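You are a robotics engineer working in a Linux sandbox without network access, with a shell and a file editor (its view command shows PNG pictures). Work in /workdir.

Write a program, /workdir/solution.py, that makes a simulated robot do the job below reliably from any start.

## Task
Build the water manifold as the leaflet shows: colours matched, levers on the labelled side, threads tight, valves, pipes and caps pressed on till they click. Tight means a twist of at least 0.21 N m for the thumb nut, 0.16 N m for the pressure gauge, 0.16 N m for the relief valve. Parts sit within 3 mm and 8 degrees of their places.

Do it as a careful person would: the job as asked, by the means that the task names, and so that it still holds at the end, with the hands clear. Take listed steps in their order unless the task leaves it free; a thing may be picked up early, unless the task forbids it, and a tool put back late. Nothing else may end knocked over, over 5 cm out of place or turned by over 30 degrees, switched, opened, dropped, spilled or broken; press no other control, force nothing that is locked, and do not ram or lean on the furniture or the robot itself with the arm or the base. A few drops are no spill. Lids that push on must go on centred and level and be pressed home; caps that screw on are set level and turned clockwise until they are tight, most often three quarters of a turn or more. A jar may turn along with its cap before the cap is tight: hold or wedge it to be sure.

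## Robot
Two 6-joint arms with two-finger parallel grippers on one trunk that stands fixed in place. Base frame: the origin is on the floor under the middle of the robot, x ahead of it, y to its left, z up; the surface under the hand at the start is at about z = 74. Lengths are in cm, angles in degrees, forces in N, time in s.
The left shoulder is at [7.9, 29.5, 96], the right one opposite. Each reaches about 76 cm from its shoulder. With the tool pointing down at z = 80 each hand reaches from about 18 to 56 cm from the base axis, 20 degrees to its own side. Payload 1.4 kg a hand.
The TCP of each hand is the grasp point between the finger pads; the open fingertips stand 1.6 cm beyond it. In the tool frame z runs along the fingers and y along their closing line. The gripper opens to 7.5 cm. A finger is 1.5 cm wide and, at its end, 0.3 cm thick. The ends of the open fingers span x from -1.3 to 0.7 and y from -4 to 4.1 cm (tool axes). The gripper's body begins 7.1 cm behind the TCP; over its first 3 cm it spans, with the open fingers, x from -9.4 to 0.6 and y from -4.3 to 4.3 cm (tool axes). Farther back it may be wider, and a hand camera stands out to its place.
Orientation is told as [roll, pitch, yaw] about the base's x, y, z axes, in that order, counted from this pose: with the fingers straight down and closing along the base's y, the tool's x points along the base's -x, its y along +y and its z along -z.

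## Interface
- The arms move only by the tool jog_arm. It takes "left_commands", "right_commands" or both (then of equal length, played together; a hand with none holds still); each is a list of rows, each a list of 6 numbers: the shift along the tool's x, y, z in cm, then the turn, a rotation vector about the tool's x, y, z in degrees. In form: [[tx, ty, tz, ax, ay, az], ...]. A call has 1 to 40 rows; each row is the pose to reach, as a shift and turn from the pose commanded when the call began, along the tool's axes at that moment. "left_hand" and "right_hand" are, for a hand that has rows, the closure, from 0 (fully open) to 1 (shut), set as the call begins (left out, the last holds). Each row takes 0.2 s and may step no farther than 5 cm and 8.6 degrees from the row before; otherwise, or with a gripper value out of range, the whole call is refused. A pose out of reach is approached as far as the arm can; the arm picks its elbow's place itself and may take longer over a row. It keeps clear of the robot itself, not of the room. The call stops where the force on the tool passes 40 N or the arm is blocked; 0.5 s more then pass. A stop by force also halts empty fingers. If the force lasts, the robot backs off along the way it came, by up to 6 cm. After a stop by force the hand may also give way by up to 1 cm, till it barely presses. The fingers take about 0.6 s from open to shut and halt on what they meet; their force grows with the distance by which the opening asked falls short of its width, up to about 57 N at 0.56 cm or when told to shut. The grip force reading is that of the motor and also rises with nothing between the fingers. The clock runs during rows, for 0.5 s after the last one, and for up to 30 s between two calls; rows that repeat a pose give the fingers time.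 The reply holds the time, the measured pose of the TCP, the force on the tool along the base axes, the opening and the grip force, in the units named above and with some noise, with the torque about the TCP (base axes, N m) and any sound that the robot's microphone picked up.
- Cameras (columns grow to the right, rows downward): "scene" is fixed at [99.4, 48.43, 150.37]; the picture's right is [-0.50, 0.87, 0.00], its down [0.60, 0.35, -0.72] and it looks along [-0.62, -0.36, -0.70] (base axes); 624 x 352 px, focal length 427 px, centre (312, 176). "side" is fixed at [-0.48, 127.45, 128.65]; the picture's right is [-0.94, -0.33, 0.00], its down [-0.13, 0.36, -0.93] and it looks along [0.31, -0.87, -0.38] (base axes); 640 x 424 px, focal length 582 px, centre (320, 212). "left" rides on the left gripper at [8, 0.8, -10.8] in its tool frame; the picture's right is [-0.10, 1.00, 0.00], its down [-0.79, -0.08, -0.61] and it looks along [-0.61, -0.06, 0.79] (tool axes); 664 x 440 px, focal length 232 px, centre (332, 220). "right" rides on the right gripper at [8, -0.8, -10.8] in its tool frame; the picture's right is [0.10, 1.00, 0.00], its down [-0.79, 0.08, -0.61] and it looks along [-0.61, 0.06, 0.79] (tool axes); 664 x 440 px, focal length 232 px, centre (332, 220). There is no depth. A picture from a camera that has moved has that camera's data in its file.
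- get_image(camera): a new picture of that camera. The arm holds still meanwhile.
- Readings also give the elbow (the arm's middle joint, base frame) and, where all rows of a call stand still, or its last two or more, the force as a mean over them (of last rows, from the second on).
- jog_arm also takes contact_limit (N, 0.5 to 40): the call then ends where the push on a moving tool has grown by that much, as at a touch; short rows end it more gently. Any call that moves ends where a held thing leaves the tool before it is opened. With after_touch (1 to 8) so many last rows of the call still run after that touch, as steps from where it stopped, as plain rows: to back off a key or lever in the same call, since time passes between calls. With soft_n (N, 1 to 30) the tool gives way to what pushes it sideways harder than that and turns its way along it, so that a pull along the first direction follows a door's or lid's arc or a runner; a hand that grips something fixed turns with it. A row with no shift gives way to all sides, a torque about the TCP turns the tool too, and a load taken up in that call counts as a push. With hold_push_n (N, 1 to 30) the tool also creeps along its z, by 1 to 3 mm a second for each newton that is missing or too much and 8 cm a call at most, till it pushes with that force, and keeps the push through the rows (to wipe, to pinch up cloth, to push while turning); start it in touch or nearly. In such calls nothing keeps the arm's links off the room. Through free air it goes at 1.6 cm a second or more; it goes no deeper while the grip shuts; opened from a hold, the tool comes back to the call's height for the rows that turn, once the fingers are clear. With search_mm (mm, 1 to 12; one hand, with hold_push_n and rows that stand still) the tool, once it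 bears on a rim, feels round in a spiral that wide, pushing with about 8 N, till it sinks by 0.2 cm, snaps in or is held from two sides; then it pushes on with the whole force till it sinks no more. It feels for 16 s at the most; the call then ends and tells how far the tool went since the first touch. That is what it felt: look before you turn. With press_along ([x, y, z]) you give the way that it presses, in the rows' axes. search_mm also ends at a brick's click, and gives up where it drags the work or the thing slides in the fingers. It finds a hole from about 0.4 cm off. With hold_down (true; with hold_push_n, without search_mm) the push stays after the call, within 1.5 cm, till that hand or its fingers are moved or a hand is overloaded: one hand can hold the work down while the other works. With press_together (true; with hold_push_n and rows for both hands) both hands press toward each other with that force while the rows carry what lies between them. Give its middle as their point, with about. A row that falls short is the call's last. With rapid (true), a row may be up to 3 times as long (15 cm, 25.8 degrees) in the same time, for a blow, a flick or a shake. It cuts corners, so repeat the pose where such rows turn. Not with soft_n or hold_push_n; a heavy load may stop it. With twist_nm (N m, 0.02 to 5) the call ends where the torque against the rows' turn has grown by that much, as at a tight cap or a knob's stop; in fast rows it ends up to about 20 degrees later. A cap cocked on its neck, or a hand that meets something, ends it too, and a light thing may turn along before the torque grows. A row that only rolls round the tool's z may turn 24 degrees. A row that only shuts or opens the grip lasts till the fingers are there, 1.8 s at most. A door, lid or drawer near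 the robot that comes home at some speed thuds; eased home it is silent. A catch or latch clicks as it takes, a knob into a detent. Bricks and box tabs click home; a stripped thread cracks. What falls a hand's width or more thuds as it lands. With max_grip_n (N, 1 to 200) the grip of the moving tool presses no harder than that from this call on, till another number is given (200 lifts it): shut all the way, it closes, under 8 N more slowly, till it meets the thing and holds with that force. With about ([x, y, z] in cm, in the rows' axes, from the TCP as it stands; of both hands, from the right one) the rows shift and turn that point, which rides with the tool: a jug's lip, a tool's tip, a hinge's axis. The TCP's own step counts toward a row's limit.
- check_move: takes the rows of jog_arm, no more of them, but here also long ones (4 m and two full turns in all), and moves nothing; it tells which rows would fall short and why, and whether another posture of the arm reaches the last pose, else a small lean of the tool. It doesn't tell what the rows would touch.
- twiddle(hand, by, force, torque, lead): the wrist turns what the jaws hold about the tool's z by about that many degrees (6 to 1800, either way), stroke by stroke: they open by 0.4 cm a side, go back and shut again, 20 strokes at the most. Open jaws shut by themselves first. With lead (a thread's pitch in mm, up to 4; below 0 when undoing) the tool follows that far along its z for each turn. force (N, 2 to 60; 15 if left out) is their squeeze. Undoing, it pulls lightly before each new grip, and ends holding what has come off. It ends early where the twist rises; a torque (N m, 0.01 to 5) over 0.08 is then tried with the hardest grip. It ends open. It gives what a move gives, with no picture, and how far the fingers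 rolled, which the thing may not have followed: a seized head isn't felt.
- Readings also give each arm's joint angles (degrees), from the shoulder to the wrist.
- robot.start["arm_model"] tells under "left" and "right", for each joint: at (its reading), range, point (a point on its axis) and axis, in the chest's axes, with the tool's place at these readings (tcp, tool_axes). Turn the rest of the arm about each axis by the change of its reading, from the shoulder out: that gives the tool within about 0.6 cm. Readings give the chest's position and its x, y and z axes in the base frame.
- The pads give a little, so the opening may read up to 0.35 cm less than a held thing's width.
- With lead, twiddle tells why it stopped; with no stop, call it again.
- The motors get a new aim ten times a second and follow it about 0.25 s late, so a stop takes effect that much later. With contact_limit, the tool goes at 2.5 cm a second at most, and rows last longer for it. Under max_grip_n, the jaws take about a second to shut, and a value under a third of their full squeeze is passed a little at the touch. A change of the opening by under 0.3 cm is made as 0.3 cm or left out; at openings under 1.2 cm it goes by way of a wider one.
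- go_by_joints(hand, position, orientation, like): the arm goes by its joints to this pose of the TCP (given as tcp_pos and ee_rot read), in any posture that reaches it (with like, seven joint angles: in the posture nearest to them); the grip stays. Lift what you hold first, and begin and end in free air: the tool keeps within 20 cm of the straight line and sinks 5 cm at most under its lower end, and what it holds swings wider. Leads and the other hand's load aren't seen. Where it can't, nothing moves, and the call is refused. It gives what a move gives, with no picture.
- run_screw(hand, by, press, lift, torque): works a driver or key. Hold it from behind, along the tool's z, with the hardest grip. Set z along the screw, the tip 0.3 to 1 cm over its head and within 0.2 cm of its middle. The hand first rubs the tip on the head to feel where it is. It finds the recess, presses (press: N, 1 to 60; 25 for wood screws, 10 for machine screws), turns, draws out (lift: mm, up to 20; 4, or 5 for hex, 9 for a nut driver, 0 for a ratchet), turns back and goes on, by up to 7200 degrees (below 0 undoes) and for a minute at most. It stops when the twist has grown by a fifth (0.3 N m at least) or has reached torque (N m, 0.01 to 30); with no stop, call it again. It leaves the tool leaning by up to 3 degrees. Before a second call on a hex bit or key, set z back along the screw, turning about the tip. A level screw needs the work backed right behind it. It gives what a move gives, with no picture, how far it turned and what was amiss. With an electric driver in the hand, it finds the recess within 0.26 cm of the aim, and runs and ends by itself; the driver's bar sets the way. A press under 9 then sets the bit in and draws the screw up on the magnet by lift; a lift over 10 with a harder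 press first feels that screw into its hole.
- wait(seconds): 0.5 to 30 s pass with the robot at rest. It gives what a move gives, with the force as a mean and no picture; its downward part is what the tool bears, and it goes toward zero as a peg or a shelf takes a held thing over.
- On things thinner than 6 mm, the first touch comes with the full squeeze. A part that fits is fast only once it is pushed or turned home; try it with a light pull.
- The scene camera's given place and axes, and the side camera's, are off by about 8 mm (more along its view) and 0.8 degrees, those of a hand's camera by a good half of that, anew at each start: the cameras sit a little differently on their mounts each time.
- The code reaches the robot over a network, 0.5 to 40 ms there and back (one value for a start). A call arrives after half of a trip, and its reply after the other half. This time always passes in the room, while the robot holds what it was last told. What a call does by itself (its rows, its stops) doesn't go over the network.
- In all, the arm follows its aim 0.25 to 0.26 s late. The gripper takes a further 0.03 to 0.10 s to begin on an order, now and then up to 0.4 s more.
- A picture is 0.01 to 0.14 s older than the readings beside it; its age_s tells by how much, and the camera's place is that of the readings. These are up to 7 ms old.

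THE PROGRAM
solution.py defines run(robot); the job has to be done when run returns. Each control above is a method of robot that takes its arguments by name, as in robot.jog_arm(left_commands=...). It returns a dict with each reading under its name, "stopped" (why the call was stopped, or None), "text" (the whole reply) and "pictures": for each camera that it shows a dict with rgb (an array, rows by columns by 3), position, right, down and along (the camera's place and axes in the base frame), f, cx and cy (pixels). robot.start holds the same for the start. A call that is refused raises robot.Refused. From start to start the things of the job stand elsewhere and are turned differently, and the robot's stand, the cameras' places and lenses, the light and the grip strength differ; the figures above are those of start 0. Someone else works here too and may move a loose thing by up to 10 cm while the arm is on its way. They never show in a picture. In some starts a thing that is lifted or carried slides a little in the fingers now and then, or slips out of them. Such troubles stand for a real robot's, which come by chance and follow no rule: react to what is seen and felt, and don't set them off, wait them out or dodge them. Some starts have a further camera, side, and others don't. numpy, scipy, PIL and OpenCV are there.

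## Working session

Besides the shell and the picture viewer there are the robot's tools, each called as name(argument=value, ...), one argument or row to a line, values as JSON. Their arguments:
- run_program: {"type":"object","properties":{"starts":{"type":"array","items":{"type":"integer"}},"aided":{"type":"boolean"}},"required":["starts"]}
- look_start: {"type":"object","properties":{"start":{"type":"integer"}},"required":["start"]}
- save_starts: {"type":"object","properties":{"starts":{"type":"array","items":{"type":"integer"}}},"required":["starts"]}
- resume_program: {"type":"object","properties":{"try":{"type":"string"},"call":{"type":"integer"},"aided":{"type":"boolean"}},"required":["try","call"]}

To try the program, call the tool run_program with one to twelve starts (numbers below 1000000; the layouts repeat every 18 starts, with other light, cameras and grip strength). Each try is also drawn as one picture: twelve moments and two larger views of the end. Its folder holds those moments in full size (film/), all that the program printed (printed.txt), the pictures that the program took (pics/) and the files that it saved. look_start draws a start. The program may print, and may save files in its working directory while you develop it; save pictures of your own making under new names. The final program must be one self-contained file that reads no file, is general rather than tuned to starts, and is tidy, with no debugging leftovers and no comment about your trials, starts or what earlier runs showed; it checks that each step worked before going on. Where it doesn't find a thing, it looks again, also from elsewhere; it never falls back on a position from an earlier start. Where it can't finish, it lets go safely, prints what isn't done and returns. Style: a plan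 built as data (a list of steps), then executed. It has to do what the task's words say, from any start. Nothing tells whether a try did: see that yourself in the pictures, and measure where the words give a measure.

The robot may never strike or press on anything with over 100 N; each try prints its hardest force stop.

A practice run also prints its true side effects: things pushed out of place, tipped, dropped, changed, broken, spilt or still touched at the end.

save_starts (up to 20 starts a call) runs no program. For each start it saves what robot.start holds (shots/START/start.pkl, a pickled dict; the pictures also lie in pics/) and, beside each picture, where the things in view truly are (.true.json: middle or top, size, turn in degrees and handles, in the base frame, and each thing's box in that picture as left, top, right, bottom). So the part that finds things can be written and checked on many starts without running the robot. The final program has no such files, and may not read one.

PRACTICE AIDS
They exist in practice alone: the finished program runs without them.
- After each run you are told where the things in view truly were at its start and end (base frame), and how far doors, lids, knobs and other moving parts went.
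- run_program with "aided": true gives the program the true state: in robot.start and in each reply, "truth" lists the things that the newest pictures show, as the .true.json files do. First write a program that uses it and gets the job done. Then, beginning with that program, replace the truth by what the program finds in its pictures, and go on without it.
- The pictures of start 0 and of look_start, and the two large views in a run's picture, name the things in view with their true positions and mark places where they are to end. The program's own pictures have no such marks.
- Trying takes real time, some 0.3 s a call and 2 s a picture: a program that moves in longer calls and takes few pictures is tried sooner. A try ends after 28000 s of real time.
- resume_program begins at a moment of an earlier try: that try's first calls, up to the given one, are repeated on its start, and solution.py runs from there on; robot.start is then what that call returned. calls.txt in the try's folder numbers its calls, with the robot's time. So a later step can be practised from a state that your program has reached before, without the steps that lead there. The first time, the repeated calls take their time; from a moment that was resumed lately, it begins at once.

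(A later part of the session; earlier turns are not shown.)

```bash
cd /workdir; cat src/60_world.py src/70_plan.py src/80_skills.py
```

```text
# ---------------------------------------------------------------- calibration on the fingers and the plate

def table_map(shot, image, height, origin, shape, cell):
    """An image's values on a level grid; rows run along x, columns along y. Unseen cells are NaN."""
    xs, ys = np.meshgrid(*(origin[k] + cell * np.arange(shape[k]) for k in (0, 1)), indexing="ij")
    points = np.dstack([xs, ys, np.full(shape, height)])
    return np.where(shot.shows(points), shot.sample(image, shot.project(points)), np.nan)


def search_plate(shot):
    """The plate's rough pose from one picture, or None."""
    origin, cell = np.array([10.0, -50.0]), 0.5
    grey = np.nan_to_num(table_map(shot, shot.odds(GREY), TABLE + PLATE_TOP, origin, (120, 200), cell) - 0.5)
    xs, ys = np.meshgrid(*[cell * np.arange(-42, 43)] * 2, indexing="ij")
    best = (0.3, None)
    for yaw in np.arange(-90, 90, 3) * DEG:
        across, along = xs * math.cos(yaw) + ys * math.sin(yaw), ys * math.cos(yaw) - xs * math.sin(yaw)
        out = np.maximum(abs(across) - PLATE_WIDTH / 2, abs(along) - PLATE_LENGTH / 2)
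        kernel = (out < 0) / (out < 0).sum() - ((out > 0) & (out < 2)) / ((out > 0) & (out < 2)).sum()
        score = cv2.filter2D(grey, -1, kernel, borderType=cv2.BORDER_CONSTANT)
        if score.max() > best[0]:
            cells = np.array(np.unravel_index(score.argmax(), score.shape))
            best = (score.max(), pose([*(origin + cell * cells), TABLE], turn(yaw * Z)))
    return best[1]


def sight_plate(arm, shot, plate, others=(), guess=None):
    """Corrects a picture's pose by the plate's edges. Gives the fit, or None if they are not where they should be."""
    spread = arm.calibration.uncertainty(shot.told[0], shot.camera)
    doubt = 4 * math.sqrt(np.trace(spread[:3, :3]) + np.trace(spread[3:, 3:]) / 400) * shot.focal
    reaches = [reach for reach in (25, 16, 10, 6) if reach < doubt] + [6, 4, 2.5, 1.5]
    spread = carried(4 * spread, shot.origin, plate[:3, 3])
    fit = refine([shot], PLATE, plate if guess is None else guess, spread, others, reaches, spacing=5)
    if fit.hits < 30 or fit.share < 0.5:
        return None
    change = carried(np.linalg.inv(fit.information + 1e-3 * np.eye(6)), fit.frame[:3, 3], shot.origin)
    shot.camera = plate @ inverse(fit.frame) @ shot.camera
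    fit.information = np.linalg.inv(change)
    return fit


def sight_fingers(arm, shots):
    """Finds the camera's true place on the hand from the outline of the open fingers."""
    solids = [Solid(apply(frame, solid.corners), BLACK)
              for _, frame in hand_bodies(arm.width)[:2] for solid in FINGER[:2]]
    hilts = [(FINGER[2:], frame) for _, frame in hand_bodies(arm.width)[:2]]
    views = [copy.copy(shot) for shot in shots]
    for view in views:
        view.camera, view.hand = arm.told_lens, []
    _, pixels, normals, _, _ = outline(views[0], solids, np.eye(4), hilts, 2.0)
    tips = apply(np.eye(4), views[0].at_height(pixels, 0.0))[:, 0] > -6
    shifts = np.c_[tuple(combinations(range(-24, 25), range(-24, 25)))][:, None]
    score = 0
    for view in views:
        light = np.log(cv2.GaussianBlur(view.rgb[..., 0].astype(np.float32), (0, 0), 1) + 10)
        outer, inner = (view.sample(light, (pixels + side * normals)[tips] + shifts) for side in (2, -2))
        score = score + np.clip(outer - inner, -0.2, 0.6).mean(1)
    shift = arm.told_lens[:3, :2] @ shifts[score.argmax(), 0] * size(arm.told_lens[:3, 3]) / views[0].focal
    spread = carried(spreads(0.3, 0.3, 0.4, 0.4), arm.told_lens[:3, 3], np.zeros(3))
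    fit = refine(views, solids, pose(shift), spread, hilts, (8, 6, 4, 2.5, 1.5))
    if fit.share < 0.4:
        raise Trouble(f"the {arm.side} camera does not show its fingers clearly")
    arm.lens = inverse(fit.frame) @ arm.told_lens
    return fit


def plate_information(shot, plate, rim):
    """About how much these points of the plate's rim would tell of the camera's pose."""
    pixels = shot.project(rim)
    ends = abs(apply(inverse(plate), rim)[:, 1]) > PLATE_LENGTH / 2 - 0.1
    slopes = []
    for axis, use in ((plate[:3, 1], np.ones(len(rim), bool)), (plate[:3, 0], ends)):
        normals = unit((shot.project(rim + 0.1 * axis) - pixels) @ [[0, -1], [1, 0]])
        slopes.append(edge_misses(pose(shot.origin), shot, (rim - shot.origin)[use], pixels[use], normals[use])[1])
    slopes = np.vstack(slopes)
    return 4 * slopes.T @ slopes


def telling_view(arm, plate, shot, random):
    """The pose, among many that show the plate well, that adds most to the arm's calibration."""
    count = 1500
    targets = apply(plate, np.c_[random.uniform(-4, 4, count), random.uniform(-10, 10, count), np.zeros(count)])
    tools, rays = arm.aimed(targets, random.uniform(19, 30, count), random.uniform(-100, 100, count) * DEG,
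                            random.uniform(-40, 15, count) * DEG, random.uniform(-30, 30, count) * DEG, -20 * DEG)
    joints = arm.solve(tools)
    rim = apply(plate, [(x * PLATE_WIDTH / 2, y * PLATE_LENGTH / 2, PLATE_TOP)
                        for x in (-1, 1) for y in np.linspace(-1, 1, 8)])
    view, costs = copy.copy(shot), np.full(count, 50.0)
    for k in np.flatnonzero((arm.chain.margin(joints) > 4 * DEG) & (rays[:, 2] < -0.8))[:150]:
        view.camera = tools[k] @ arm.lens
        seen = view.shows(rim)
        if seen.sum() >= 11 and seen[[0, 7, 8, 15]].sum() >= 3:
            spread = arm.calibration.uncertainty(joints[k], view.camera)
            gain = spread @ plate_information(view, plate, rim[seen])
            costs[k] = -np.linalg.slogdet(np.eye(6) + gain)[1]
    return arm.first_free(tools, costs)


def calibrate(arm, scene, views=9):
    """Looks at the plate from many postures till the arm knows where its camera and fingers are."""
    random, shots = np.random.default_rng(0), []
    for x, y, yaw in [(27, 12, -10), (24, 20, 0), (30, 0, -20), (32, 25, -30), (22, 5, 10)]:
        arm.travel(tool_pose((x, y * arm.sign, 96), yaw * arm.sign * DEG, -10 * DEG))
        shots.append(arm.look())
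        guess = search_plate(shots[-1])
        fit = None if guess is None else refine(shots[-1:], PLATE, guess, spreads(3, 3, 2, 1.5), (), (16, 10, 6, 3), 5)
        if fit and fit.share > 0.5:
            break
    else:
        raise Trouble("the mounting plate is nowhere to be seen")
    if scene.plate is None:
        scene.plate = pose([*fit.frame[:2, 3], TABLE], about(Z, heading(fit.frame)))
        scene.leaflet = [([Solid([(12 + 0.4 * z + depth, y, z) for z in (0, 30) for y in (-28, 28) for depth in (0, 25)],
                                 WHITE)], scene.plate)]
    for _ in range(2 * views):
        shot = shots[-1]
        fit = sight_plate(arm, shot, scene.plate, guess=search_plate(shot) if len(arm.calibration.views) < 3 else None)
        if fit:
            arm.calibration.learn(shot.told, shot.camera, fit.information)
            scene.trunk = arm.calibration.foot
        if len(arm.calibration.views) >= views:
            return sight_fingers(arm, shots)
        arm.travel(telling_view(arm, scene.plate, shot, random))
        shots.append(arm.look())
    raise Trouble(f"the {arm.side} camera could not be calibrated on the plate")


def place_trunk(arms, scene):
    """Puts the robot's own body into the scene, between the two arms' feet."""
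    told = np.array([arm.chain.points[0] for arm in arms])
    true = np.array([apply(arm.calibration.foot, arm.chain.points[0]) for arm in arms])
    rotation = about(Z, angle_about(Z, told[0] - told[1], true[0] - true[1]))
    scene.trunk = pose((true.mean(0) - rotation @ told.mean(0)) * [1, 1, 0], rotation)


def park(arm):
    arm.travel(arm.calibration.foot @ tool_pose((27, 42 * arm.sign, 98), 20 * arm.sign * DEG), OPEN)


# ---------------------------------------------------------------- keeping track of the table

def well_shown(shot, scene, places):
    """Which places of the table a picture shows from near enough and from above."""
    towards = places - shot.origin
    distance = np.linalg.norm(towards, axis=1)
    good = shot.shows(places) & shot.shows(places + 4 * Z) & (distance < 36) & (towards[:, 2] < -0.62 * distance)
    blocked = cast([(TRUNK, scene.trunk), *scene.leaflet], shot.origin, unit(towards[good] + 2 * Z))[0]
    good[good] = blocked > distance[good]
    return good


def scan(arm, scene, places, random, times=2, most=9):
    """Takes pictures till nearly all places have been shown so many times."""
    needs, shots = np.full(len(places), float(times)), []
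    view = copy.copy(arm.look())
    while len(shots) < most and needs.sum() > 0.015 * len(places):
        count = 1200
        targets = random.choice(places, count, p=needs / needs.sum())
        tools, _ = arm.aimed(targets, random.uniform(22, 30, count), random.uniform(-110, 110, count) * DEG,
                             random.uniform(-40, 20, count) * DEG, random.uniform(-25, 25, count) * DEG)
        gains = np.zeros(count)
        for k in np.flatnonzero((arm.margin(tools) > 4 * DEG) & (tools[:, 2, 3] > TABLE + 11))[:160]:
            view.camera = tools[k] @ arm.lens
            gains[k] = needs ** 2 @ well_shown(view, scene, places)
        if gains.max() < 0.01 * len(places):
            break
        arm.travel(arm.first_free(tools, -10 * gains / gains.max()), OPEN)
        shots.append(arm.look())
        needs = np.maximum(needs - well_shown(shots[-1], scene, places), 0)
    return shots


def table_places(scene):
    """Places on the table, all round the plate, at which loose parts may lie."""
    places = apply(scene.plate, np.c_[tuple(combinations(np.arange(-22, 19, 2.0), np.arange(-56, 57, 2.0), [0]))])
    behind = scene.leaflet[0][0][0].distance(apply(inverse(scene.plate), places + Z)) < 0
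    return places[~behind & (apply(inverse(scene.trunk), places)[:, 0] > 14)]


def search_tray(shots, scene, side):
    """The pose of the tray on one side of the plate, from the shade along its rim; None if there is none."""
    cell, shape = 0.25, (220, 240)
    origin = scene.plate[:2, 3] + [-30, 35 * side - 30]
    ridges = []
    for shot in shots:
        light = np.log(cv2.GaussianBlur(shot.rgb[..., 0].astype(np.float32), (0, 0), 0.8) + 10)
        flat = table_map(shot, light, TABLE + 0.6, origin, shape, cell)
        ridges.append([np.clip(ndimage.uniform_filter1d(np.nan_to_num(flat), 9, axis) - flat, 0, 0.15)
                       + 0 * ndimage.correlate1d(flat, np.ones(9), axis) for axis in (0, 1)])
    ridges = np.nansum(ridges, 0) / (np.isfinite(ridges).sum(0) + 0.5)
    xs, ys = np.meshgrid(*[cell * np.arange(-72, 73)] * 2, indexing="ij")
    best = (0.025, None)
    for yaw in heading(scene.plate) + np.arange(-12, 12.5, 1.5) * DEG:
        across = abs(xs * math.cos(yaw) + ys * math.sin(yaw)) - TRAY_LENGTH / 2 + 0.25
        along = abs(ys * math.cos(yaw) - xs * math.sin(yaw)) - TRAY_WIDTH / 2 + 0.25
        kernels = [np.exp(-(a / 0.45) ** 2) * (b < 0) for a, b in ((across, along), (along, across))]
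        score = sum(cv2.filter2D(ridge, -1, kernel / kernel.sum() / 2, borderType=cv2.BORDER_CONSTANT)
                    for ridge, kernel in zip(ridges, kernels))
        if score.max() > best[0]:
            cells = np.array(np.unravel_index(score.argmax(), score.shape))
            best = (score.max(), pose([*(origin + cell * cells), TABLE], about(Z, yaw)))
    return best[1]


# ---------------------------------------------------------------- choosing arms, grasps and stops on the way

SPINS = pose(rotation=about(Z, -15 * DEG * np.arange(24)))
LOWEST = hand_balls(4.0)[ConvexHull(hand_balls(4.0)[:, :3]).vertices]


@dataclass(eq=False)
class Grasp:
    """A pose of the tool in a part's axes, with the opening on the part and the one that clears it."""
    frame: np.ndarray
    width: float
    span: float
    lean: float
    cost: float


@functools.cache
def grasps_of(kind):
    """The grasps in which nothing but the finger pads touches the part."""
    found = []
    for grip in kind.grips:
        for spin, lean in zip(*combinations(np.array(grip.turns) * DEG, np.arange(-grip.lean, grip.lean + 1, 5) * DEG)):
            frame = tool_pose((0, 0, grip.height), spin, lean)
            sideways = frame[:3, 1] * np.sign(frame[0, 1]) * grip.offset
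            frame = shifted(frame, sideways - frame[:3, 2] * (FINGERTIP - grip.depth))
            points = apply(frame, hand_balls(grip.width + 0.12)[:, :3])
            if min(solid.distance(points).min() for solid in kind.solids) > 0:
                span = 2 * abs(apply(inverse(frame), kind.skin)[:, 1]).max()
                found.append(Grasp(frame, grip.width, grip.width if kind is BAR else span, abs(lean), grip.cost))
    return found


def stances(kind, frame):
    """All poses in which a part looks the same as in this one."""
    return frame[..., None, :, :] @ (SPINS[:1] if kind.keyed else SPINS)


def reach_costs(arm, tools, rise):
    """What it costs the arm to stand at each pose and above it; infinite where it cannot."""
    costs = np.full(tools.shape[:-2], np.inf)
    lowest = (tools[..., 2, :3] @ LOWEST[:, :3].T - LOWEST[:, 3]).min(-1) + tools[..., 2, 3]
    likely = (lowest > TABLE + 0.1) & (abs(tools[..., 2, 1]) < 0.2) & (tools[..., 2, 2] < 0.2)
    if likely.any():
        tools = tools[likely]
        joints = arm.solve(tools)
        margin = np.minimum(arm.chain.margin(joints), arm.margin(shifted(tools, rise * Z)))
        costs[likely] = np.where(margin > 3.5 * DEG, 2 * np.exp(-margin / (5 * DEG))
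                                 + np.arccos(-tools[:, 2, 2].clip(-1, 1)) ** 2 + 6 * abs(tools[:, 2, 1])
                                 + 0.08 * np.nan_to_num(joints[:, 5]) ** 2, np.inf)
    return costs


def room(arm, tool, width, obstacles, rise):
    """The hand's least gap at a pose and on the way straight up from it, floors aside; below zero if it touches."""
    spheres = arm.balls_at(arm.solve(tool), width)
    if obstacles.gap(spheres) < 0.08:
        return -1.0
    return obstacles.gap(np.vstack([spheres + [0, 0, up, 0] for up in np.arange(0.7, rise + 0.7, 0.8)]), 1.0)


@dataclass
class Carry:
    """One carry of a part. The poses are the part's, turned as the grasp needs it."""
    arm: Arm
    grasp: Grasp
    start: np.ndarray
    end: np.ndarray
    final: bool


def free_stops(scene, part):
    """Poses on the bare table between the robot and the plate in which a part may be set down."""
    spots = apply(scene.plate, np.c_[tuple(combinations([-18, -14.5, -11], np.arange(-15, 16, 5), [0]))])
    obstacles, kind = scene.obstacles(part), part.kind
    spots = [spot for spot in spots if obstacles.gap(balls([spot + Z * (kind.reach + 1.5)], kind.reach)) > 1.4]
    rests = [rest for rest in kind.rests if kind not in PIPES.values() or rest[2, 2] < 0.5]
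    frames = [pose(rotation=about(Z, yaw * DEG)) @ rest for rest in rests
              for yaw in (range(0, 360, 20) if kind.keyed or abs(rest[2, 2]) < 0.99 else [0])]
    return [shifted(frame, spot) for spot in spots for frame in frames]


def plan_carry(arms, scene, part, goal, rise, stroke, shunned):
    """The first carry on the cheapest way that brings a part to its goal, by way of stops on the table if need be.

    The hand must be able to rise by so much from the goal, and to turn by so many spins there.
    """
    kind, obstacles = part.kind, scene.obstacles(part)
    grasps = grasps_of(kind)
    frames, extra = np.array([grasp.frame for grasp in grasps]), np.array([grasp.cost for grasp in grasps])

    def priced(poses, height):
        tools = stances(kind, np.array(poses))[:, None] @ frames[:, None]
        return np.stack([reach_costs(arm, tools, height) + extra[:, None] / 2 for arm in arms], 1)

    poses, costs = [part.frame, goal], np.vstack([priced([part.frame], 5.0), priced([goal], rise)])
    costs[1] = np.mean([np.roll(costs[1], -k, -1) for k in range(stroke + 1)], 0) * 2
    for arm, tool in shunned:
        tools = stances(kind, part.frame) @ frames[:, None]
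        costs[0, arms.index(arm)] += 3 * (np.einsum("...ij,ij", tools[..., :3, :3], tool[:3, :3]) > 2.8)
    checked = set()

    def holds(node, side, grasp):
        entry = (node, side, grasp, costs[node, side, grasp].argmin())
        if entry in checked:
            return True
        checked.add(entry)
        tools = stances(kind, poses[node])[(entry[3] + np.arange(stroke + 1 if node == 1 else 1)) % 24] @ frames[grasp]
        gap = min(room(arms[side], tool, grasps[grasp].span + (0.5 if node == 1 else 0.9), obstacles,
                       rise if node == 1 and k == 0 else 5.0 if node != 1 else 0.5) for k, tool in enumerate(tools))
        costs[entry] += np.inf if gap < (0.08 if node == 1 else 0.2) else 2 * (1 - gap) ** 2
        return gap >= 1

    for hops, limit in ((1, 5.0), (3, np.inf)):
        if hops > 1 and kind is not BAR:
            poses += free_stops(scene, part)
            costs = np.vstack([costs, *[priced(poses[k:k + 20], 5.0) for k in range(2, len(poses), 20)]])
        least = costs.min(-1).reshape(len(poses), -1)
        while True:
            total, way = cheapest_way(least, hops)
            if not total < limit:
                break
            entries = [(node, *divmod(link, len(grasps))) for a, link, b in way for node in (a, b)]
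            if all([holds(*entry) for entry in entries]):
                (_, side, grasp), (node, _, _) = entries[:2]
                start, end = (stances(kind, poses[k])[costs[k, side, grasp].argmin()] for k in (0, node))
                return Carry(arms[side], grasps[grasp], start, end, node == 1)
            for node, side, grasp in entries:
                least[node, side * len(grasps) + grasp] = costs[node, side, grasp].min()
    raise Trouble(f"no arm can bring the {kind.name} to its place")


def cheapest_way(costs, hops):
    """The cheapest chain of (place, grasp, place) from place 0 to place 1, given each grasp's cost at each place."""
    reached, trail, best = np.r_[0.0, np.full(len(costs) - 1, np.inf)], [], (np.inf, [])
    for _ in range(hops):
        taken = reached[:, None] + costs
        put = taken.min(0) + costs
        trail.append((taken.argmin(0), put.argmin(1)))
        reached = put.min(1)
        if reached[1] < best[0]:
            way, node = [], 1
            for sources, links in trail[::-1]:
                way.insert(0, (sources[links[node]], links[node], node))
                node = way[0][0]
            best = (reached[1], way)
        reached[:2] = np.inf
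        reached += 3.0
    return best


# ---------------------------------------------------------------- picking up and putting down

PINCH = Z * (FINGERTIP - 0.7)


def standoff(arm, tool, width, least):
    """The lowest pose above this one, and at least so far above it, that is well clear of everything."""
    obstacles = arm.scene.obstacles(arm.held)
    poses = shifted(tool, Z * np.arange(least, 12, 0.7)[:, None])
    joints = arm.solve(poses)
    gaps = [arm.gap_at(each, obstacles, width) if arm.chain.margin(each) > 2 * DEG else -9 for each in joints]
    return poses[np.argmax(np.minimum(gaps, CLEAR))]


def opening_for(arm, grasp, tool, obstacles):
    """An opening that leaves about as much room beside the part as beside its neighbours."""
    margins = np.array([0.3, 0.45, 0.65, 0.9])
    widths = np.minimum(grasp.span + 2 * margins, OPEN)
    gaps = [room(arm, tool, width, obstacles, 4.0) for width in widths]
    return widths[np.argmax(np.minimum(gaps, margins) + 0.1 * margins)]


def sight_held(arm, shots, spread):
    """Corrects the pose of the held part in the hand, by pictures taken while it was held like this."""
    views = [copy.copy(shot) for shot in shots]
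    for view in views:
        view.camera = arm.lens
    kind = arm.held.kind
    spin = 6 if kind.keyed and kind is not BAR else 1
    spread = np.diag([1.0 * DEG, 5 * spread * DEG, 1.0 * DEG, 0.25 * spread, 0.04, 0.25 * spread]) ** 2
    spread[:3, :3] += np.outer(arm.hold[:3, 2], arm.hold[:3, 2]) * (spin * DEG) ** 2
    fit = refine(views, kind.solids, arm.hold, carried(spread, PINCH, arm.hold[:3, 3]), (), (8, 5, 3, 2, 1.5))
    return fit


def pick(arm, part, carry):
    scene, grasp = arm.scene, carry.grasp
    part.frame, spin = carry.start, grasp.frame
    width = opening_for(arm, grasp, part.frame @ spin, scene.obstacles(part))
    top = apply(part.frame, part.kind.skin)[:, 2].max()
    above = top + 0.6 - apply(part.frame @ spin, Z * FINGERTIP)[2]
    arm.travel(standoff(arm, part.frame @ spin, OPEN, above + 2.0), OPEN)
    shots = [arm.look()]
    old = part.frame
    seen = track(shots, scene, part)
    log("track", seen, part.share, part.edges, tw(old, part.frame), width)
    if not seen:
        raise Trouble(f"the {part.kind.name} is not where it was")
    for other in scene.parts:
        if other is not part and not other.fitted and size(other.centre - part.centre) < 14:
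            track(shots, scene, other)
    arm.expect_free(arm.line(shifted(part.frame @ spin, above * Z), width=width))
    arm.settle(shifted(part.frame @ spin, above * Z), 0.15, 0.3)
    shots.append(arm.look())
    old = part.frame
    seen = track(shots, scene, part, 0.4)
    log("track", seen, part.share, part.edges, tw(old, part.frame))
    tool = part.frame @ spin
    arm.expect_free(arm.shift(tool[:3, 3] - arm.tool[:3, 3], 0.7))
    log("down", tw(arm.tool, tool), arm.force)
    log("settle", arm.settle(tool, 0.08, 0.08), tw(arm.tool, tool))
    arm.play([arm.command] * 3, 0.0, max_grip_n=200)
    log("shut", arm.width, grasp.width, tw(arm.tool, tool))
    slip = twist_between(pose(PINCH), inverse(arm.tool) @ tool @ pose(PINCH)) * [0, 1, 0, 1, 0, 1]
    arm.held, arm.hold = part, nudged(pose(PINCH), slip) @ pose(-PINCH) @ inverse(grasp.frame)
    arm.expect_free(arm.shift(Z * (above + 1.0), 0.8))
    fit = sight_held(arm, [arm.look()], 1.0)
    log("held", fit.hits, fit.share, tw(arm.hold, fit.frame), tw(inverse(grasp.frame), fit.frame), arm.width)
    arm.hold = fit.frame


def sight_mount(arm, shot):
    """Where the plate and what is fitted to it stand in this picture, as a rigid motion from their known pose."""
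    scene = arm.scene
    solids = PLATE + STUDS + [Solid(apply(inverse(scene.plate) @ part.frame, solid.corners), solid.colour)
                              for part in scene.parts if part.fitted for solid in part.kind.solids]
    spread = carried(9 * arm.calibration.uncertainty(shot.told[0], shot.camera), shot.origin, scene.plate[:3, 3])
    held = [(arm.held.kind.solids, shot.camera @ inverse(arm.lens) @ arm.hold)] if arm.held else []
    fit = refine([shot], solids, scene.plate, spread + spreads(0.1, 0.1, 0.1, 0.1), held, (8, 5, 3, 2, 1.5), 4.0)
    return fit


def present(arm, end, rise, lifts=(1.5, 0.6)):
    """Brings the held part right over its mate. Gives the part's pose at its seat."""
    arm.travel(standoff(arm, shifted(end, Z * rise) @ inverse(arm.hold), arm.width, lifts[0]))
    for lift in lifts[1:] * 2:
        shot = arm.look()
        held = sight_held(arm, [shot], 0.5)
        log("held", held.hits, held.share, tw(arm.hold, held.frame), arm.width)
        arm.hold = held.frame
        fit = sight_mount(arm, shot)
        seat = fit.frame @ inverse(arm.scene.plate) @ end
        log("mount", fit.hits, fit.share, tw(end, seat), np.sqrt(np.diag(carried(np.linalg.inv(fit.information + 1e-3 * np.eye(6)), fit.frame[:3, 3], end[:3, 3])))[3:])
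        debug(shot, [(PLATE + STUDS, fit.frame), (arm.held.kind.solids, arm.tool @ arm.hold)] + [(p.kind.solids, fit.frame @ inverse(arm.scene.plate) @ p.frame) for p in arm.scene.parts if p.fitted], shifted(seat, Z * rise)[:3, 3])
        tool = shifted(seat, Z * (rise + lift)) @ inverse(arm.hold)
        log("settle", arm.settle(tool), tw(arm.tool, tool))
    return seat


def spiral(pitch, count):
    """Level offsets along a spiral, about a pitch apart."""
    angles = np.sqrt(4 * math.pi * np.arange(count))
    return np.c_[np.cos(angles), np.sin(angles), 0 * angles] * (pitch * angles / (2 * math.pi))[:, None]


def feel_in(arm, seat, rise, pitch=0.08, count=45, sunk=0.35):
    """Slides the held part round on its mate, pressing lightly, till it sinks in. Gives whether it did."""
    offsets = np.vstack([np.zeros((2, 3)), spiral(pitch, count)])
    for k, offset in enumerate(offsets):
        miss = twist_between(arm.tool @ arm.hold, shifted(seat, offset))
        if k and -miss[5] < rise - sunk:
            return True
        lag = arm.told[2, 3] - arm.command[2, 3]
        aim = shifted(arm.command, [*np.clip(miss[3:5], -0.25, 0.25), max(lag - 0.75, -0.45)])
        r = arm.play([shifted(aim, 0.5 * Z), aim] if k > 2 else [aim])
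        log("  feel", offset[:2], twist_between(seat, arm.tool @ arm.hold)[3:], tw(arm.told, arm.command)[3:], arm.force, truth(r, arm))
    return False


def lower(arm, seat, push=1.0):
    """Lets the held part down to its seat, or as far as it goes under a light push. Gives how high above it ends."""
    for _ in range(14):
        before = (arm.tool @ arm.hold)[2, 3] - seat[2, 3]
        lag = arm.told[:3, 3] - arm.command[:3, 3]
        arm.shift([*lag[:2] / 2, lag[2] - min(before + 0.5, push)], 0.5)
        height = (arm.tool @ arm.hold)[2, 3] - seat[2, 3]
        log("  lower", tw(seat, arm.tool @ arm.hold), tw(arm.told, arm.command)[3:], arm.force)
        if before - height < 0.06:
            break
    return height


def let_go(arm, width, rise):
    """Takes the push off, opens the fingers and lifts them clear."""
    arm.play([arm.told] * 2)
    arm.play([arm.command] * 2, width)
    arm.held = None
    log("  open", arm.width, arm.force)
    arm.expect_free(arm.shift(Z * rise, 1.0))
```

```bash
cd /workdir; cat lab.py zs.py show.py rec.py; ls runs runs/015_start0; cat runs/015_start0/dbg.txt | tail -80
```

```text
"""dev harness: logging, checkpoints, fake robot for offline planning"""
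import sys,os,pickle,time,traceback
sys.path.insert(0,'/workdir')
import sol,rec
from sol import *
np.set_printoptions(precision=2,suppress=True,linewidth=190)
BYNAME={k.name:k for k in STOCK}
_LOG=[None]; ROBOT=[None]
def log(*a):
    if _LOG[0] is None: _LOG[0]=open('dbg.txt','a')
    print(f'[{ROBOT[0].n if ROBOT[0] else 0}]',*a,file=_LOG[0],flush=True)
class P(pickle.Pickler):
    def persistent_id(s,o):
        if isinstance(o,Kind): return ('kind',o.name)
        if isinstance(o,rec.Rec): return ('robot',)
class U(pickle.Unpickler):
    def persistent_load(s,p): return BYNAME[p[1]] if p[0]=='kind' else ROBOT[0]
def save(obj,name): P(open(name,'wb')).dump(obj)
def load(name): return U(open(name,'rb')).load()
def checkpoint(state,tag=''):
    save((ROBOT[0].n,state),f'ck_{ROBOT[0].n}.pkl'); log('checkpoint',tag)
def begin(robot):
    """wraps the robot; gives the saved state when resumed"""
    ROBOT[0]=rec.Rec(robot)
    if robot.start['time']>0:
        n,state=load(open('/workdir/resume.txt').read().strip()); ROBOT[0].n=n
        return ROBOT[0],state
    return ROBOT[0],None
class Fake:
    """a robot that stands still, for offline planning"""
    def __init__(s,start=0): s.start=pickle.load(open(f'/workdir/shots/{start}/start.pkl','rb'))
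    def wait(s,**k): return s.start
    def get_image(s,camera): return s.start
def tw(a,b):
    d=twist_between(a,b); return np.r_[d[:3]/DEG,d[3:]]
def debug(shot,bodies,p,half=4.5):
    import show,cv2
    im=np.hstack([show.zoom(shot,[],p,half,330),show.zoom(shot,bodies,p,half,330)])
    cv2.imwrite(f'z_{ROBOT[0].n:04d}.png',im[:,:,::-1])
sol.log,sol.tw,sol.debug=log,tw,debug
def startup(robot):
    scene=Scene(); arms=[Arm(robot,s,scene) for s in('left','right')]
    for arm in arms: park(arm)
    for arm in arms: calibrate(arm,scene); park(arm)
    place_trunk(arms,scene); random=np.random.default_rng(0); places=table_places(scene); shots=[]
    for arm in arms:
        ss=scan(arm,scene,places[arm.sign*(places[:,1]-scene.plate[1,3])>-3],random); park(arm); shots+=ss; log('scan',len(ss))
        scene.trays[arm.sign]=search_tray(ss,scene,arm.sign)
    scene.parts=find_parts(shots,scene,STOCK,apply(scene.plate,(-3,0,0)),(20,57),[]); scene.unknown=[]
    G=inverse(scene.trunk)
    for p in scene.parts: log(p.kind.name,apply(G,p.centre),round(p.frame[2,2],2),round(p.share,2),round(p.edges,2))
    save(shots,'survey.pkl')
    return scene,arms
def state_line(arm,seat,r=None):
    d=tw(seat,arm.tool@arm.hold); c=tw(arm.told,arm.command)
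    log('  at',d,'lag',c,'F',arm.force,'w',arm.width,'' if r is None else extra(r))
def extra(r):
    return ' | '.join(l for l in r['text'].split('\n') if not l.startswith(('time','left_','right_','chest','truth','right joints','left joints')))[:400]+f" stopped={r['stopped']} M={r['left_moment']},{r['right_moment']}"
def replay_shot(run,n,arm):
    """the Shot that arm.look() gave at call n of a recorded run"""
    import dev
    for m,cam,p,last in dev.shots(run):
        if m==n:
            p=dict(p); p['rgb']=dev.rgb(p)
            class R:
                def wait(s,**k): return last
                def get_image(s,camera): return {'pictures':{camera:p}}
            arm.robot=R(); sl=arm.slack; j=arm.joints; arm.joints=None; sh=arm.look(); return sh,p['truth']
PLATE0=[None]
def truth(r,arm,kind=None):
    """true places of things of the held kind that are near the tool, from the plate's middle"""
    kind=kind or (arm.held and arm.held.kind)
    T=r.get('truth') or []
    for t in T:
        if 'plate' in t['name']: PLATE0[0]=np.array([*t['centre'][:2],74])
    if not kind or PLATE0[0] is None: return ''
    return [(np.round([*(np.array(t['centre'])-PLATE0[0])[:2],t['foot_top_z'][0]-74],1).tolist(),t['tilt'],t['yaw']) for t in T if t['name']==kind.name and size(np.array(t['centre'])-arm.told[:3,3])<9]
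sol.truth=truth
def fetch(scene,arms,kind,y,z,rise,stroke=0):
    goal=scene.plate@pose((0,y,z)); p=min([p for p in scene.parts if p.kind is kind and not p.fitted],key=lambda p:size(p.centre-goal[:3,3]))
    for hop in range(4):
        c=plan_carry(arms,scene,p,goal,rise+1,stroke,[]); log(kind.name,c.arm.side,c.final,c.grasp.lean/DEG)
        for a in arms:
            if a is not c.arm and abs(a.told[1,3])<40: park(a)
        pick(c.arm,p,c)
        if c.final: return p,c
        arm=c.arm; arm.travel(standoff(arm,c.end@inverse(arm.hold),arm.width,2)); t=shifted(c.end,.6*Z)@inverse(arm.hold); arm.line(t); arm.settle(t,.2,.2)
        lower(arm,c.end); p.frame=c.end; let_go(arm,min(c.grasp.span+1.6,OPEN),4)
"""./py zs.py run [first [count]] : tile the debug zooms"""
import sys,glob,dev,cv2
fs=sorted(glob.glob(glob.glob('/workdir/runs/'+sys.argv[1]+'*')[0]+'/z_*.png'))
a=int(sys.argv[2]) if len(sys.argv)>2 else 0; n=int(sys.argv[3]) if len(sys.argv)>3 else 6
fs=[f for f in fs if int(f[-8:-4])>=a][:n]; ims=[]
for f in fs:
    im=cv2.imread(f)[:,:,::-1].copy(); cv2.putText(im,f[-8:-4],(3,14),0,.5,(0,255,255),1); ims.append(im)
dev.grid(ims,2)
"""draw model outlines on shots"""
from sol import *
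import dev
def draw(shot,bodies,scale=1,colour=(255,0,255),names=None):
    im=cv2.resize(shot.rgb,None,fx=scale,fy=scale,interpolation=cv2.INTER_CUBIC)
    for k,(solids,F) in enumerate(bodies):
        c=apply(F,solids[0].centre)
        if (c-shot.origin)@shot.camera[:3,2]<2: continue
        for s in solids:
            h=cv2.convexHull((shot.project(apply(F,s.corners))*scale*8-4).astype(np.int32))
            cv2.polylines(im,[h],True,colour,1,cv2.LINE_AA,3)
        if names: 
            u,v=shot.project(c)*scale
            if abs(u)<5000 and abs(v)<5000: cv2.putText(im,names[k],(int(u)+8,int(v)-8),0,.4,(0,255,255),1,cv2.LINE_AA)
    return im
def zoom(shot,bodies,p,half=4,out=330,colour=(255,0,255)):
    im,pj=dev.crop(shot.camera,shot.rgb,p,half,out,shot.focal)
    for solids,F in bodies:
        for s in solids:
            P=apply(F,s.corners)
            if ((P-shot.origin)@unit(p-shot.origin)).min()<2: continue
            h=cv2.convexHull((pj(P)*8).astype(np.int32)); cv2.polylines(im,[h],True,colour,1,cv2.LINE_AA,3)
    return im
"""Recording wrapper used while developing."""
import pickle, numpy as np
class Rec:
    def __init__(s, robot):
        s.r=robot; s.Refused=robot.Refused; s.start=robot.start; s.f=open('log.pkl','wb'); s.n=0
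        s.dump('start',{},robot.start)
    def dump(s,name,kw,r):
        r=dict(r)
        r['pictures']={c:{k:v for k,v in p.items() if k!='rgb'} for c,p in r.get('pictures',{}).items()}
        pickle.dump((s.n,name,kw,r),s.f); s.f.flush()
    def __getattr__(s,name):
        fn=getattr(s.r,name)
        def call(**kw):
            s.n+=1
            try: r=fn(**kw)
            except s.Refused as e:
                pickle.dump((s.n,name,kw,{'refused':str(e),'pictures':{}}),s.f); raise
            s.dump(name,kw,r); return r
        return call
def load(d):
    out=[]
    with open(d+'/log.pkl','rb') as f:
        while True:
            try: out.append(pickle.load(f))
            except EOFError: return out
runs:
002_start0
003_start0
004_start0
004_start1
004_start2
005_start0
006_start0
007_start1
008_start0
009_start1
010_start1
010_start26
010_start7
011_start20
011_start21
011_start22
011_start23
011_start24
011_start27
011_start29
012_start0
013_start0
014_start0
015_start0

runs/015_start0:
calls.txt
ck_125.pkl
ck_160.pkl
ck_174.pkl
ck_201.pkl
ck_219.pkl
ck_250.pkl
ck_260.pkl
dbg.txt
film
film.png
log.pkl
pics
printed.txt
solution.py
survey.pkl
z_0148.png
z_0158.png
z_0193.png
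z_0197.png
z_0235.png
z_0245.png
[141] settle False [-0.08 -0.32  0.    0.18  0.1   0.17]
[142] shut 2.04 2.17 [ 0.01 -0.26  0.1   0.13  0.09  0.1 ]
[145] held 37 1.0 [-0.04 -0.46 -0.04 -0.09  0.   -0.06] [-0.04 -0.7  -0.04 -0.26  0.   -0.14] 2.04
[148] held 31 0.8857142857142857 [-0.07 -1.05  0.04 -0.12 -0.   -0.  ] 2.04
[148] mount 178 0.978021978021978 [-0.02  0.15  0.19  0.13  0.07 -0.  ] [0.02 0.01 0.07]
[156] settle False [ 0.13 -0.08 -0.03 -0.04 -0.05  0.08]
[158] held 34 0.9714285714285714 [ 0.03 -0.13  0.01 -0.01 -0.    0.02] 2.04
[158] mount 181 0.9576719576719577 [-0.06  0.18  0.05  0.08 -0.03  0.02] [0.02 0.01 0.06]
[160] settle True [ 0.01 -0.12 -0.13  0.03  0.01  0.05]
[160] checkpoint 
[161]   feel [0. 0.] [0.08 0.   5.17] [-0.03 -0.08 -0.25] [ 2.6 -1.1  1.1] [([0.0, 15.3, 6.0], 2, 88.0)]
[162]   feel [0. 0.] [0.06 0.01 4.79] [-0.1  -0.11 -0.32] [ 4.3 -0.9  0.5] [([0.0, 15.3, 5.6], 2, 88.0)]
[163]   feel [0. 0.] [ 0.09 -0.02  4.5 ] [-0.18 -0.08 -0.46] [0.7 0.2 2.1] [([0.0, 15.3, 5.4], 1, 88.0)]
[164]   feel [-0.04 -0.02] [ 0.02 -0.08  4.13] [-0.22  0.02 -0.38] [ 0.7 -1.3  0.1] [([-0.1, 15.2, 5.0], 1, 88.0)]
[164] in True
[165]   lower [-0.06 -0.18  0.13  0.05 -0.1   3.34] [-0.14  0.03 -0.21] [-0.5  1.1  0.2]
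[166]   lower [-0.06 -0.18  0.11  0.09 -0.1   2.68] [-0.11  0.   -0.33] [ 2.7 -0.5  1.7]
[167]   lower [-0.03  0.01  0.13  0.08 -0.11  2.  ] [-0.05  0.03 -0.32] [-4.6  2.1  1.3]
[168]   lower [-0.01  0.11  0.12  0.15 -0.12  1.29] [-0.08  0.03 -0.29] [-1.9  0.2  0.8]
[169]   lower [ 0.    0.2   0.1   0.16 -0.12  0.66] [-0.05  0.   -0.37] [-2.2 -0.3  1.7]
[170]   lower [ 0.12  0.28  0.14  0.18 -0.1   0.05] [-0.05  0.01 -0.39] [0.3 1.2 2.3]
[171]   lower [ 0.12  0.29  0.14  0.18 -0.13  0.04] [-0.01  0.04 -0.54] [-0.7  0.3  1.5]
[173]   open 3.34 [-1.7  0.5  0.4]
[174] checkpoint 
[174] spacer sleeve left True 29.999999999999996
[177] track True 0.9899426469037527 1.0 [ 0.01  0.01 -0.    0.08  0.06 -0.18] 3.970039876364237
[181] track True 0.9734159708023071 1.0 [-0.   -0.01  0.    0.01  0.02  0.02]
[182] down [-0.13  0.18  0.   -0.   -0.04 -0.18] [0.7 0.8 0.8]
[185] settle True [ 0.1  -0.15 -0.06  0.07  0.    0.06]
[186] shut 2.04 2.17 [ 0.1  -0.15 -0.06  0.07  0.    0.06]
[189] held 41 1.0 [ 0.15  0.07 -0.08 -0.08 -0.    0.05] [ 0.15 -0.11 -0.08 -0.17 -0.    0.02] 2.04
[193] held 41 1.0 [ 0.06 -0.03 -0.01  0.    0.   -0.  ] 2.04
[193] mount 0 0.0 [0. 0. 0. 0. 0. 0.] [482.25  45.33 482.02]
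[195] settle True [ 0.01 -0.01  0.01  0.05  0.03  0.04]
[197] held 35 0.8333333333333334 [ 0.05 -0.79 -0.03  0.01  0.   -0.  ] 2.04
[197] mount 0 0.0 [0. 0. 0. 0. 0. 0.] [482.25  45.33 482.02]
[201] settle True [ 0.16 -0.01  0.12  0.01  0.01 -0.07]
[201] checkpoint 
[202]   feel [0. 0.] [0.03 0.02 5.23] [ 0.02  0.06 -0.48] [-1.3  0.   0.5] [([-0.1, -15.2, 6.2], 0, 149.0)]
[203]   feel [0. 0.] [0.08 0.04 4.98] [ 0.04  0.12 -0.5 ] [0.9 0.4 0.6] [([-0.1, -15.2, 5.9], 0, 149.0)]
[204]   feel [0. 0.] [-0.04  0.15  4.63] [ 0.07 -0.04 -0.4 ] [ 1.6 -2.9  1.6] [([-0.2, -15.1, 5.5], 1, 149.0)]
[205]   feel [-0.04 -0.02] [ 0.08 -0.01  4.49] [ 0.03  0.02 -0.61] [-1.7  2.2  1.2] [([-0.1, -15.2, 5.4], 0, 149.0)]
[206]   feel [ 0.02 -0.06] [ 0.01 -0.04  4.39] [ 0.04  0.01 -0.65] [ 2.3 -2.4  0.8] [([-0.1, -15.2, 5.3], 0, 149.0)]
[207]   feel [ 0.08 -0.01] [ 0.02 -0.05  4.18] [ 0.03 -0.02 -0.54] [-0.7  1.   0.3] [([-0.1, -15.2, 5.1], 0, 149.0)]
[207] in True
[208]   lower [-0.15 -0.13 -0.06  0.01 -0.05  3.7 ] [ 0.1   0.07 -0.52] [ 4.8 -4.9  0.4]
[209]   lower [-0.09 -0.05 -0.03  0.02 -0.05  3.18] [-0.01 -0.01 -0.48] [-2.7  4.   0.7]
[210]   lower [-0.09 -0.05 -0.11  0.07 -0.11  2.67] [-0.11  0.01 -0.49] [-0.7  0.3  1.2]
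[211]   lower [-0.09 -0.05 -0.08  0.06 -0.07  2.02] [-0.02 -0.01 -0.35] [ 2.7 -2.6 -0.5]
[212]   lower [-0.09 -0.05 -0.06  0.09 -0.09  1.41] [-0.02  0.04 -0.39] [-0.7  0.5 -0.3]
[213]   lower [ 0.09  0.18 -0.05  0.04 -0.04  0.78] [ 0.04 -0.01 -0.37] [-2.2  1.8  0.9]
[214]   lower [-0.09 -0.05 -0.07  0.1  -0.08  0.33] [-0.04  0.02 -0.55] [-1.1  0.5  0.6]
[215]   lower [-0.09 -0.05  0.05  0.15 -0.1  -0.05] [-0.05  0.05 -0.45] [-0.9  0.2  0.2]
[216]   lower [-0.09 -0.05  0.05  0.15 -0.1  -0.04] [-0.02  0.03 -0.46] [0.  0.3 1.9]
[218]   open 3.32 [ 1.8 -2.  -0.4]
[219] checkpoint 
[219] manifold bar left True 10.0
[222] track True 0.5376991544868523 0.7681473456121344 [-0.36 -0.56  0.06  0.2  -0.15 -0.12] 7.5
[226] track True 0.43472427118834966 0.7839116719242902 [ 0.09 -0.47 -0.01  0.03  0.01 -0.  ]
[227] down [ 0.44 -0.26  0.06 -0.03  0.01 -0.1 ] [-0.6 -0.7  2.3]
[228] settle True [ 0.44 -0.26  0.12 -0.03  0.01 -0.03]
[229] shut 5.92 5.97 [ 0.34 -0.28  0.08 -0.02 -0.03 -0.03]
[232] held 760 0.7569721115537849 [-0.22 -0.18 -0.02 -0.01  0.01 -0.  ] [-0.22 -0.52 -0.02 -0.01  0.01  0.03] 5.92
[235] held 686 0.6839481555333998 [-0.04 -0.24  0.    0.01 -0.    0.01] 5.92
[235] mount 136 0.9645390070921985 [-0.1  -0.13  0.19  0.18  0.07  0.1 ] [0.02 0.22 0.05]
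[243] settle False [ 0.14  0.29 -0.48  0.12 -0.01 -0.14]
[245] held 684 0.6833166833166833 [ 0.02  0.48  0.1   0.02  0.   -0.  ] 5.92
[245] mount 161 0.9147727272727273 [-0.09 -0.11  0.06  0.07 -0.1   0.15] [0.02 0.05 0.03]
[250] settle True [ 0.14  0.13  0.22 -0.01  0.04 -0.13]
[250] checkpoint 
[251]   feel [0. 0.] [ 0.18 -0.14  3.08] [ 0.36 -0.42  1.39] [ 7.7 -5.2 -4.7] [([-1.0, -0.2, 6.0], 1, -90.0)]
[252]   feel [0. 0.] [-0.08 -0.02  2.39] [ 0.42 -0.4   1.64] [ 6.3 -4.3 -4.7] [([-1.3, -0.1, 5.3], 1, -90.0)]
[253]   feel [0. 0.] [-0.06 -0.04  2.3 ] [ 0.46 -0.39  1.27] [ 1.4 -0.7 -3. ] [([-1.3, -0.1, 5.2], 1, -90.0)]
[254]   feel [-0.04 -0.02] [-0.04 -0.19  2.07] [ 0.4  -0.36  1.06] [-0.7  1.4 -3.2] [([-1.2, -0.1, 4.9], 1, -90.0)]
[254] in True
[255]   lower [-0.37 -0.76 -0.07 -0.05  0.1   0.11] [ 0.29 -0.33  0.96] [ 3.6 -2.6 -2. ]
[256]   lower [-0.01 -2.21  0.14  0.03  0.29 -0.07] [ 0.21 -0.25 -0.44] [ 3.8 -5.2  3.3]
[257]   lower [-0.08 -2.52  0.11  0.03  0.29 -0.06] [ 0.12 -0.14 -0.44] [ 2.3 -4.   2.6]
[259]   open 7.12 [0.9 0.2 0.2]
[260] checkpoint 
```

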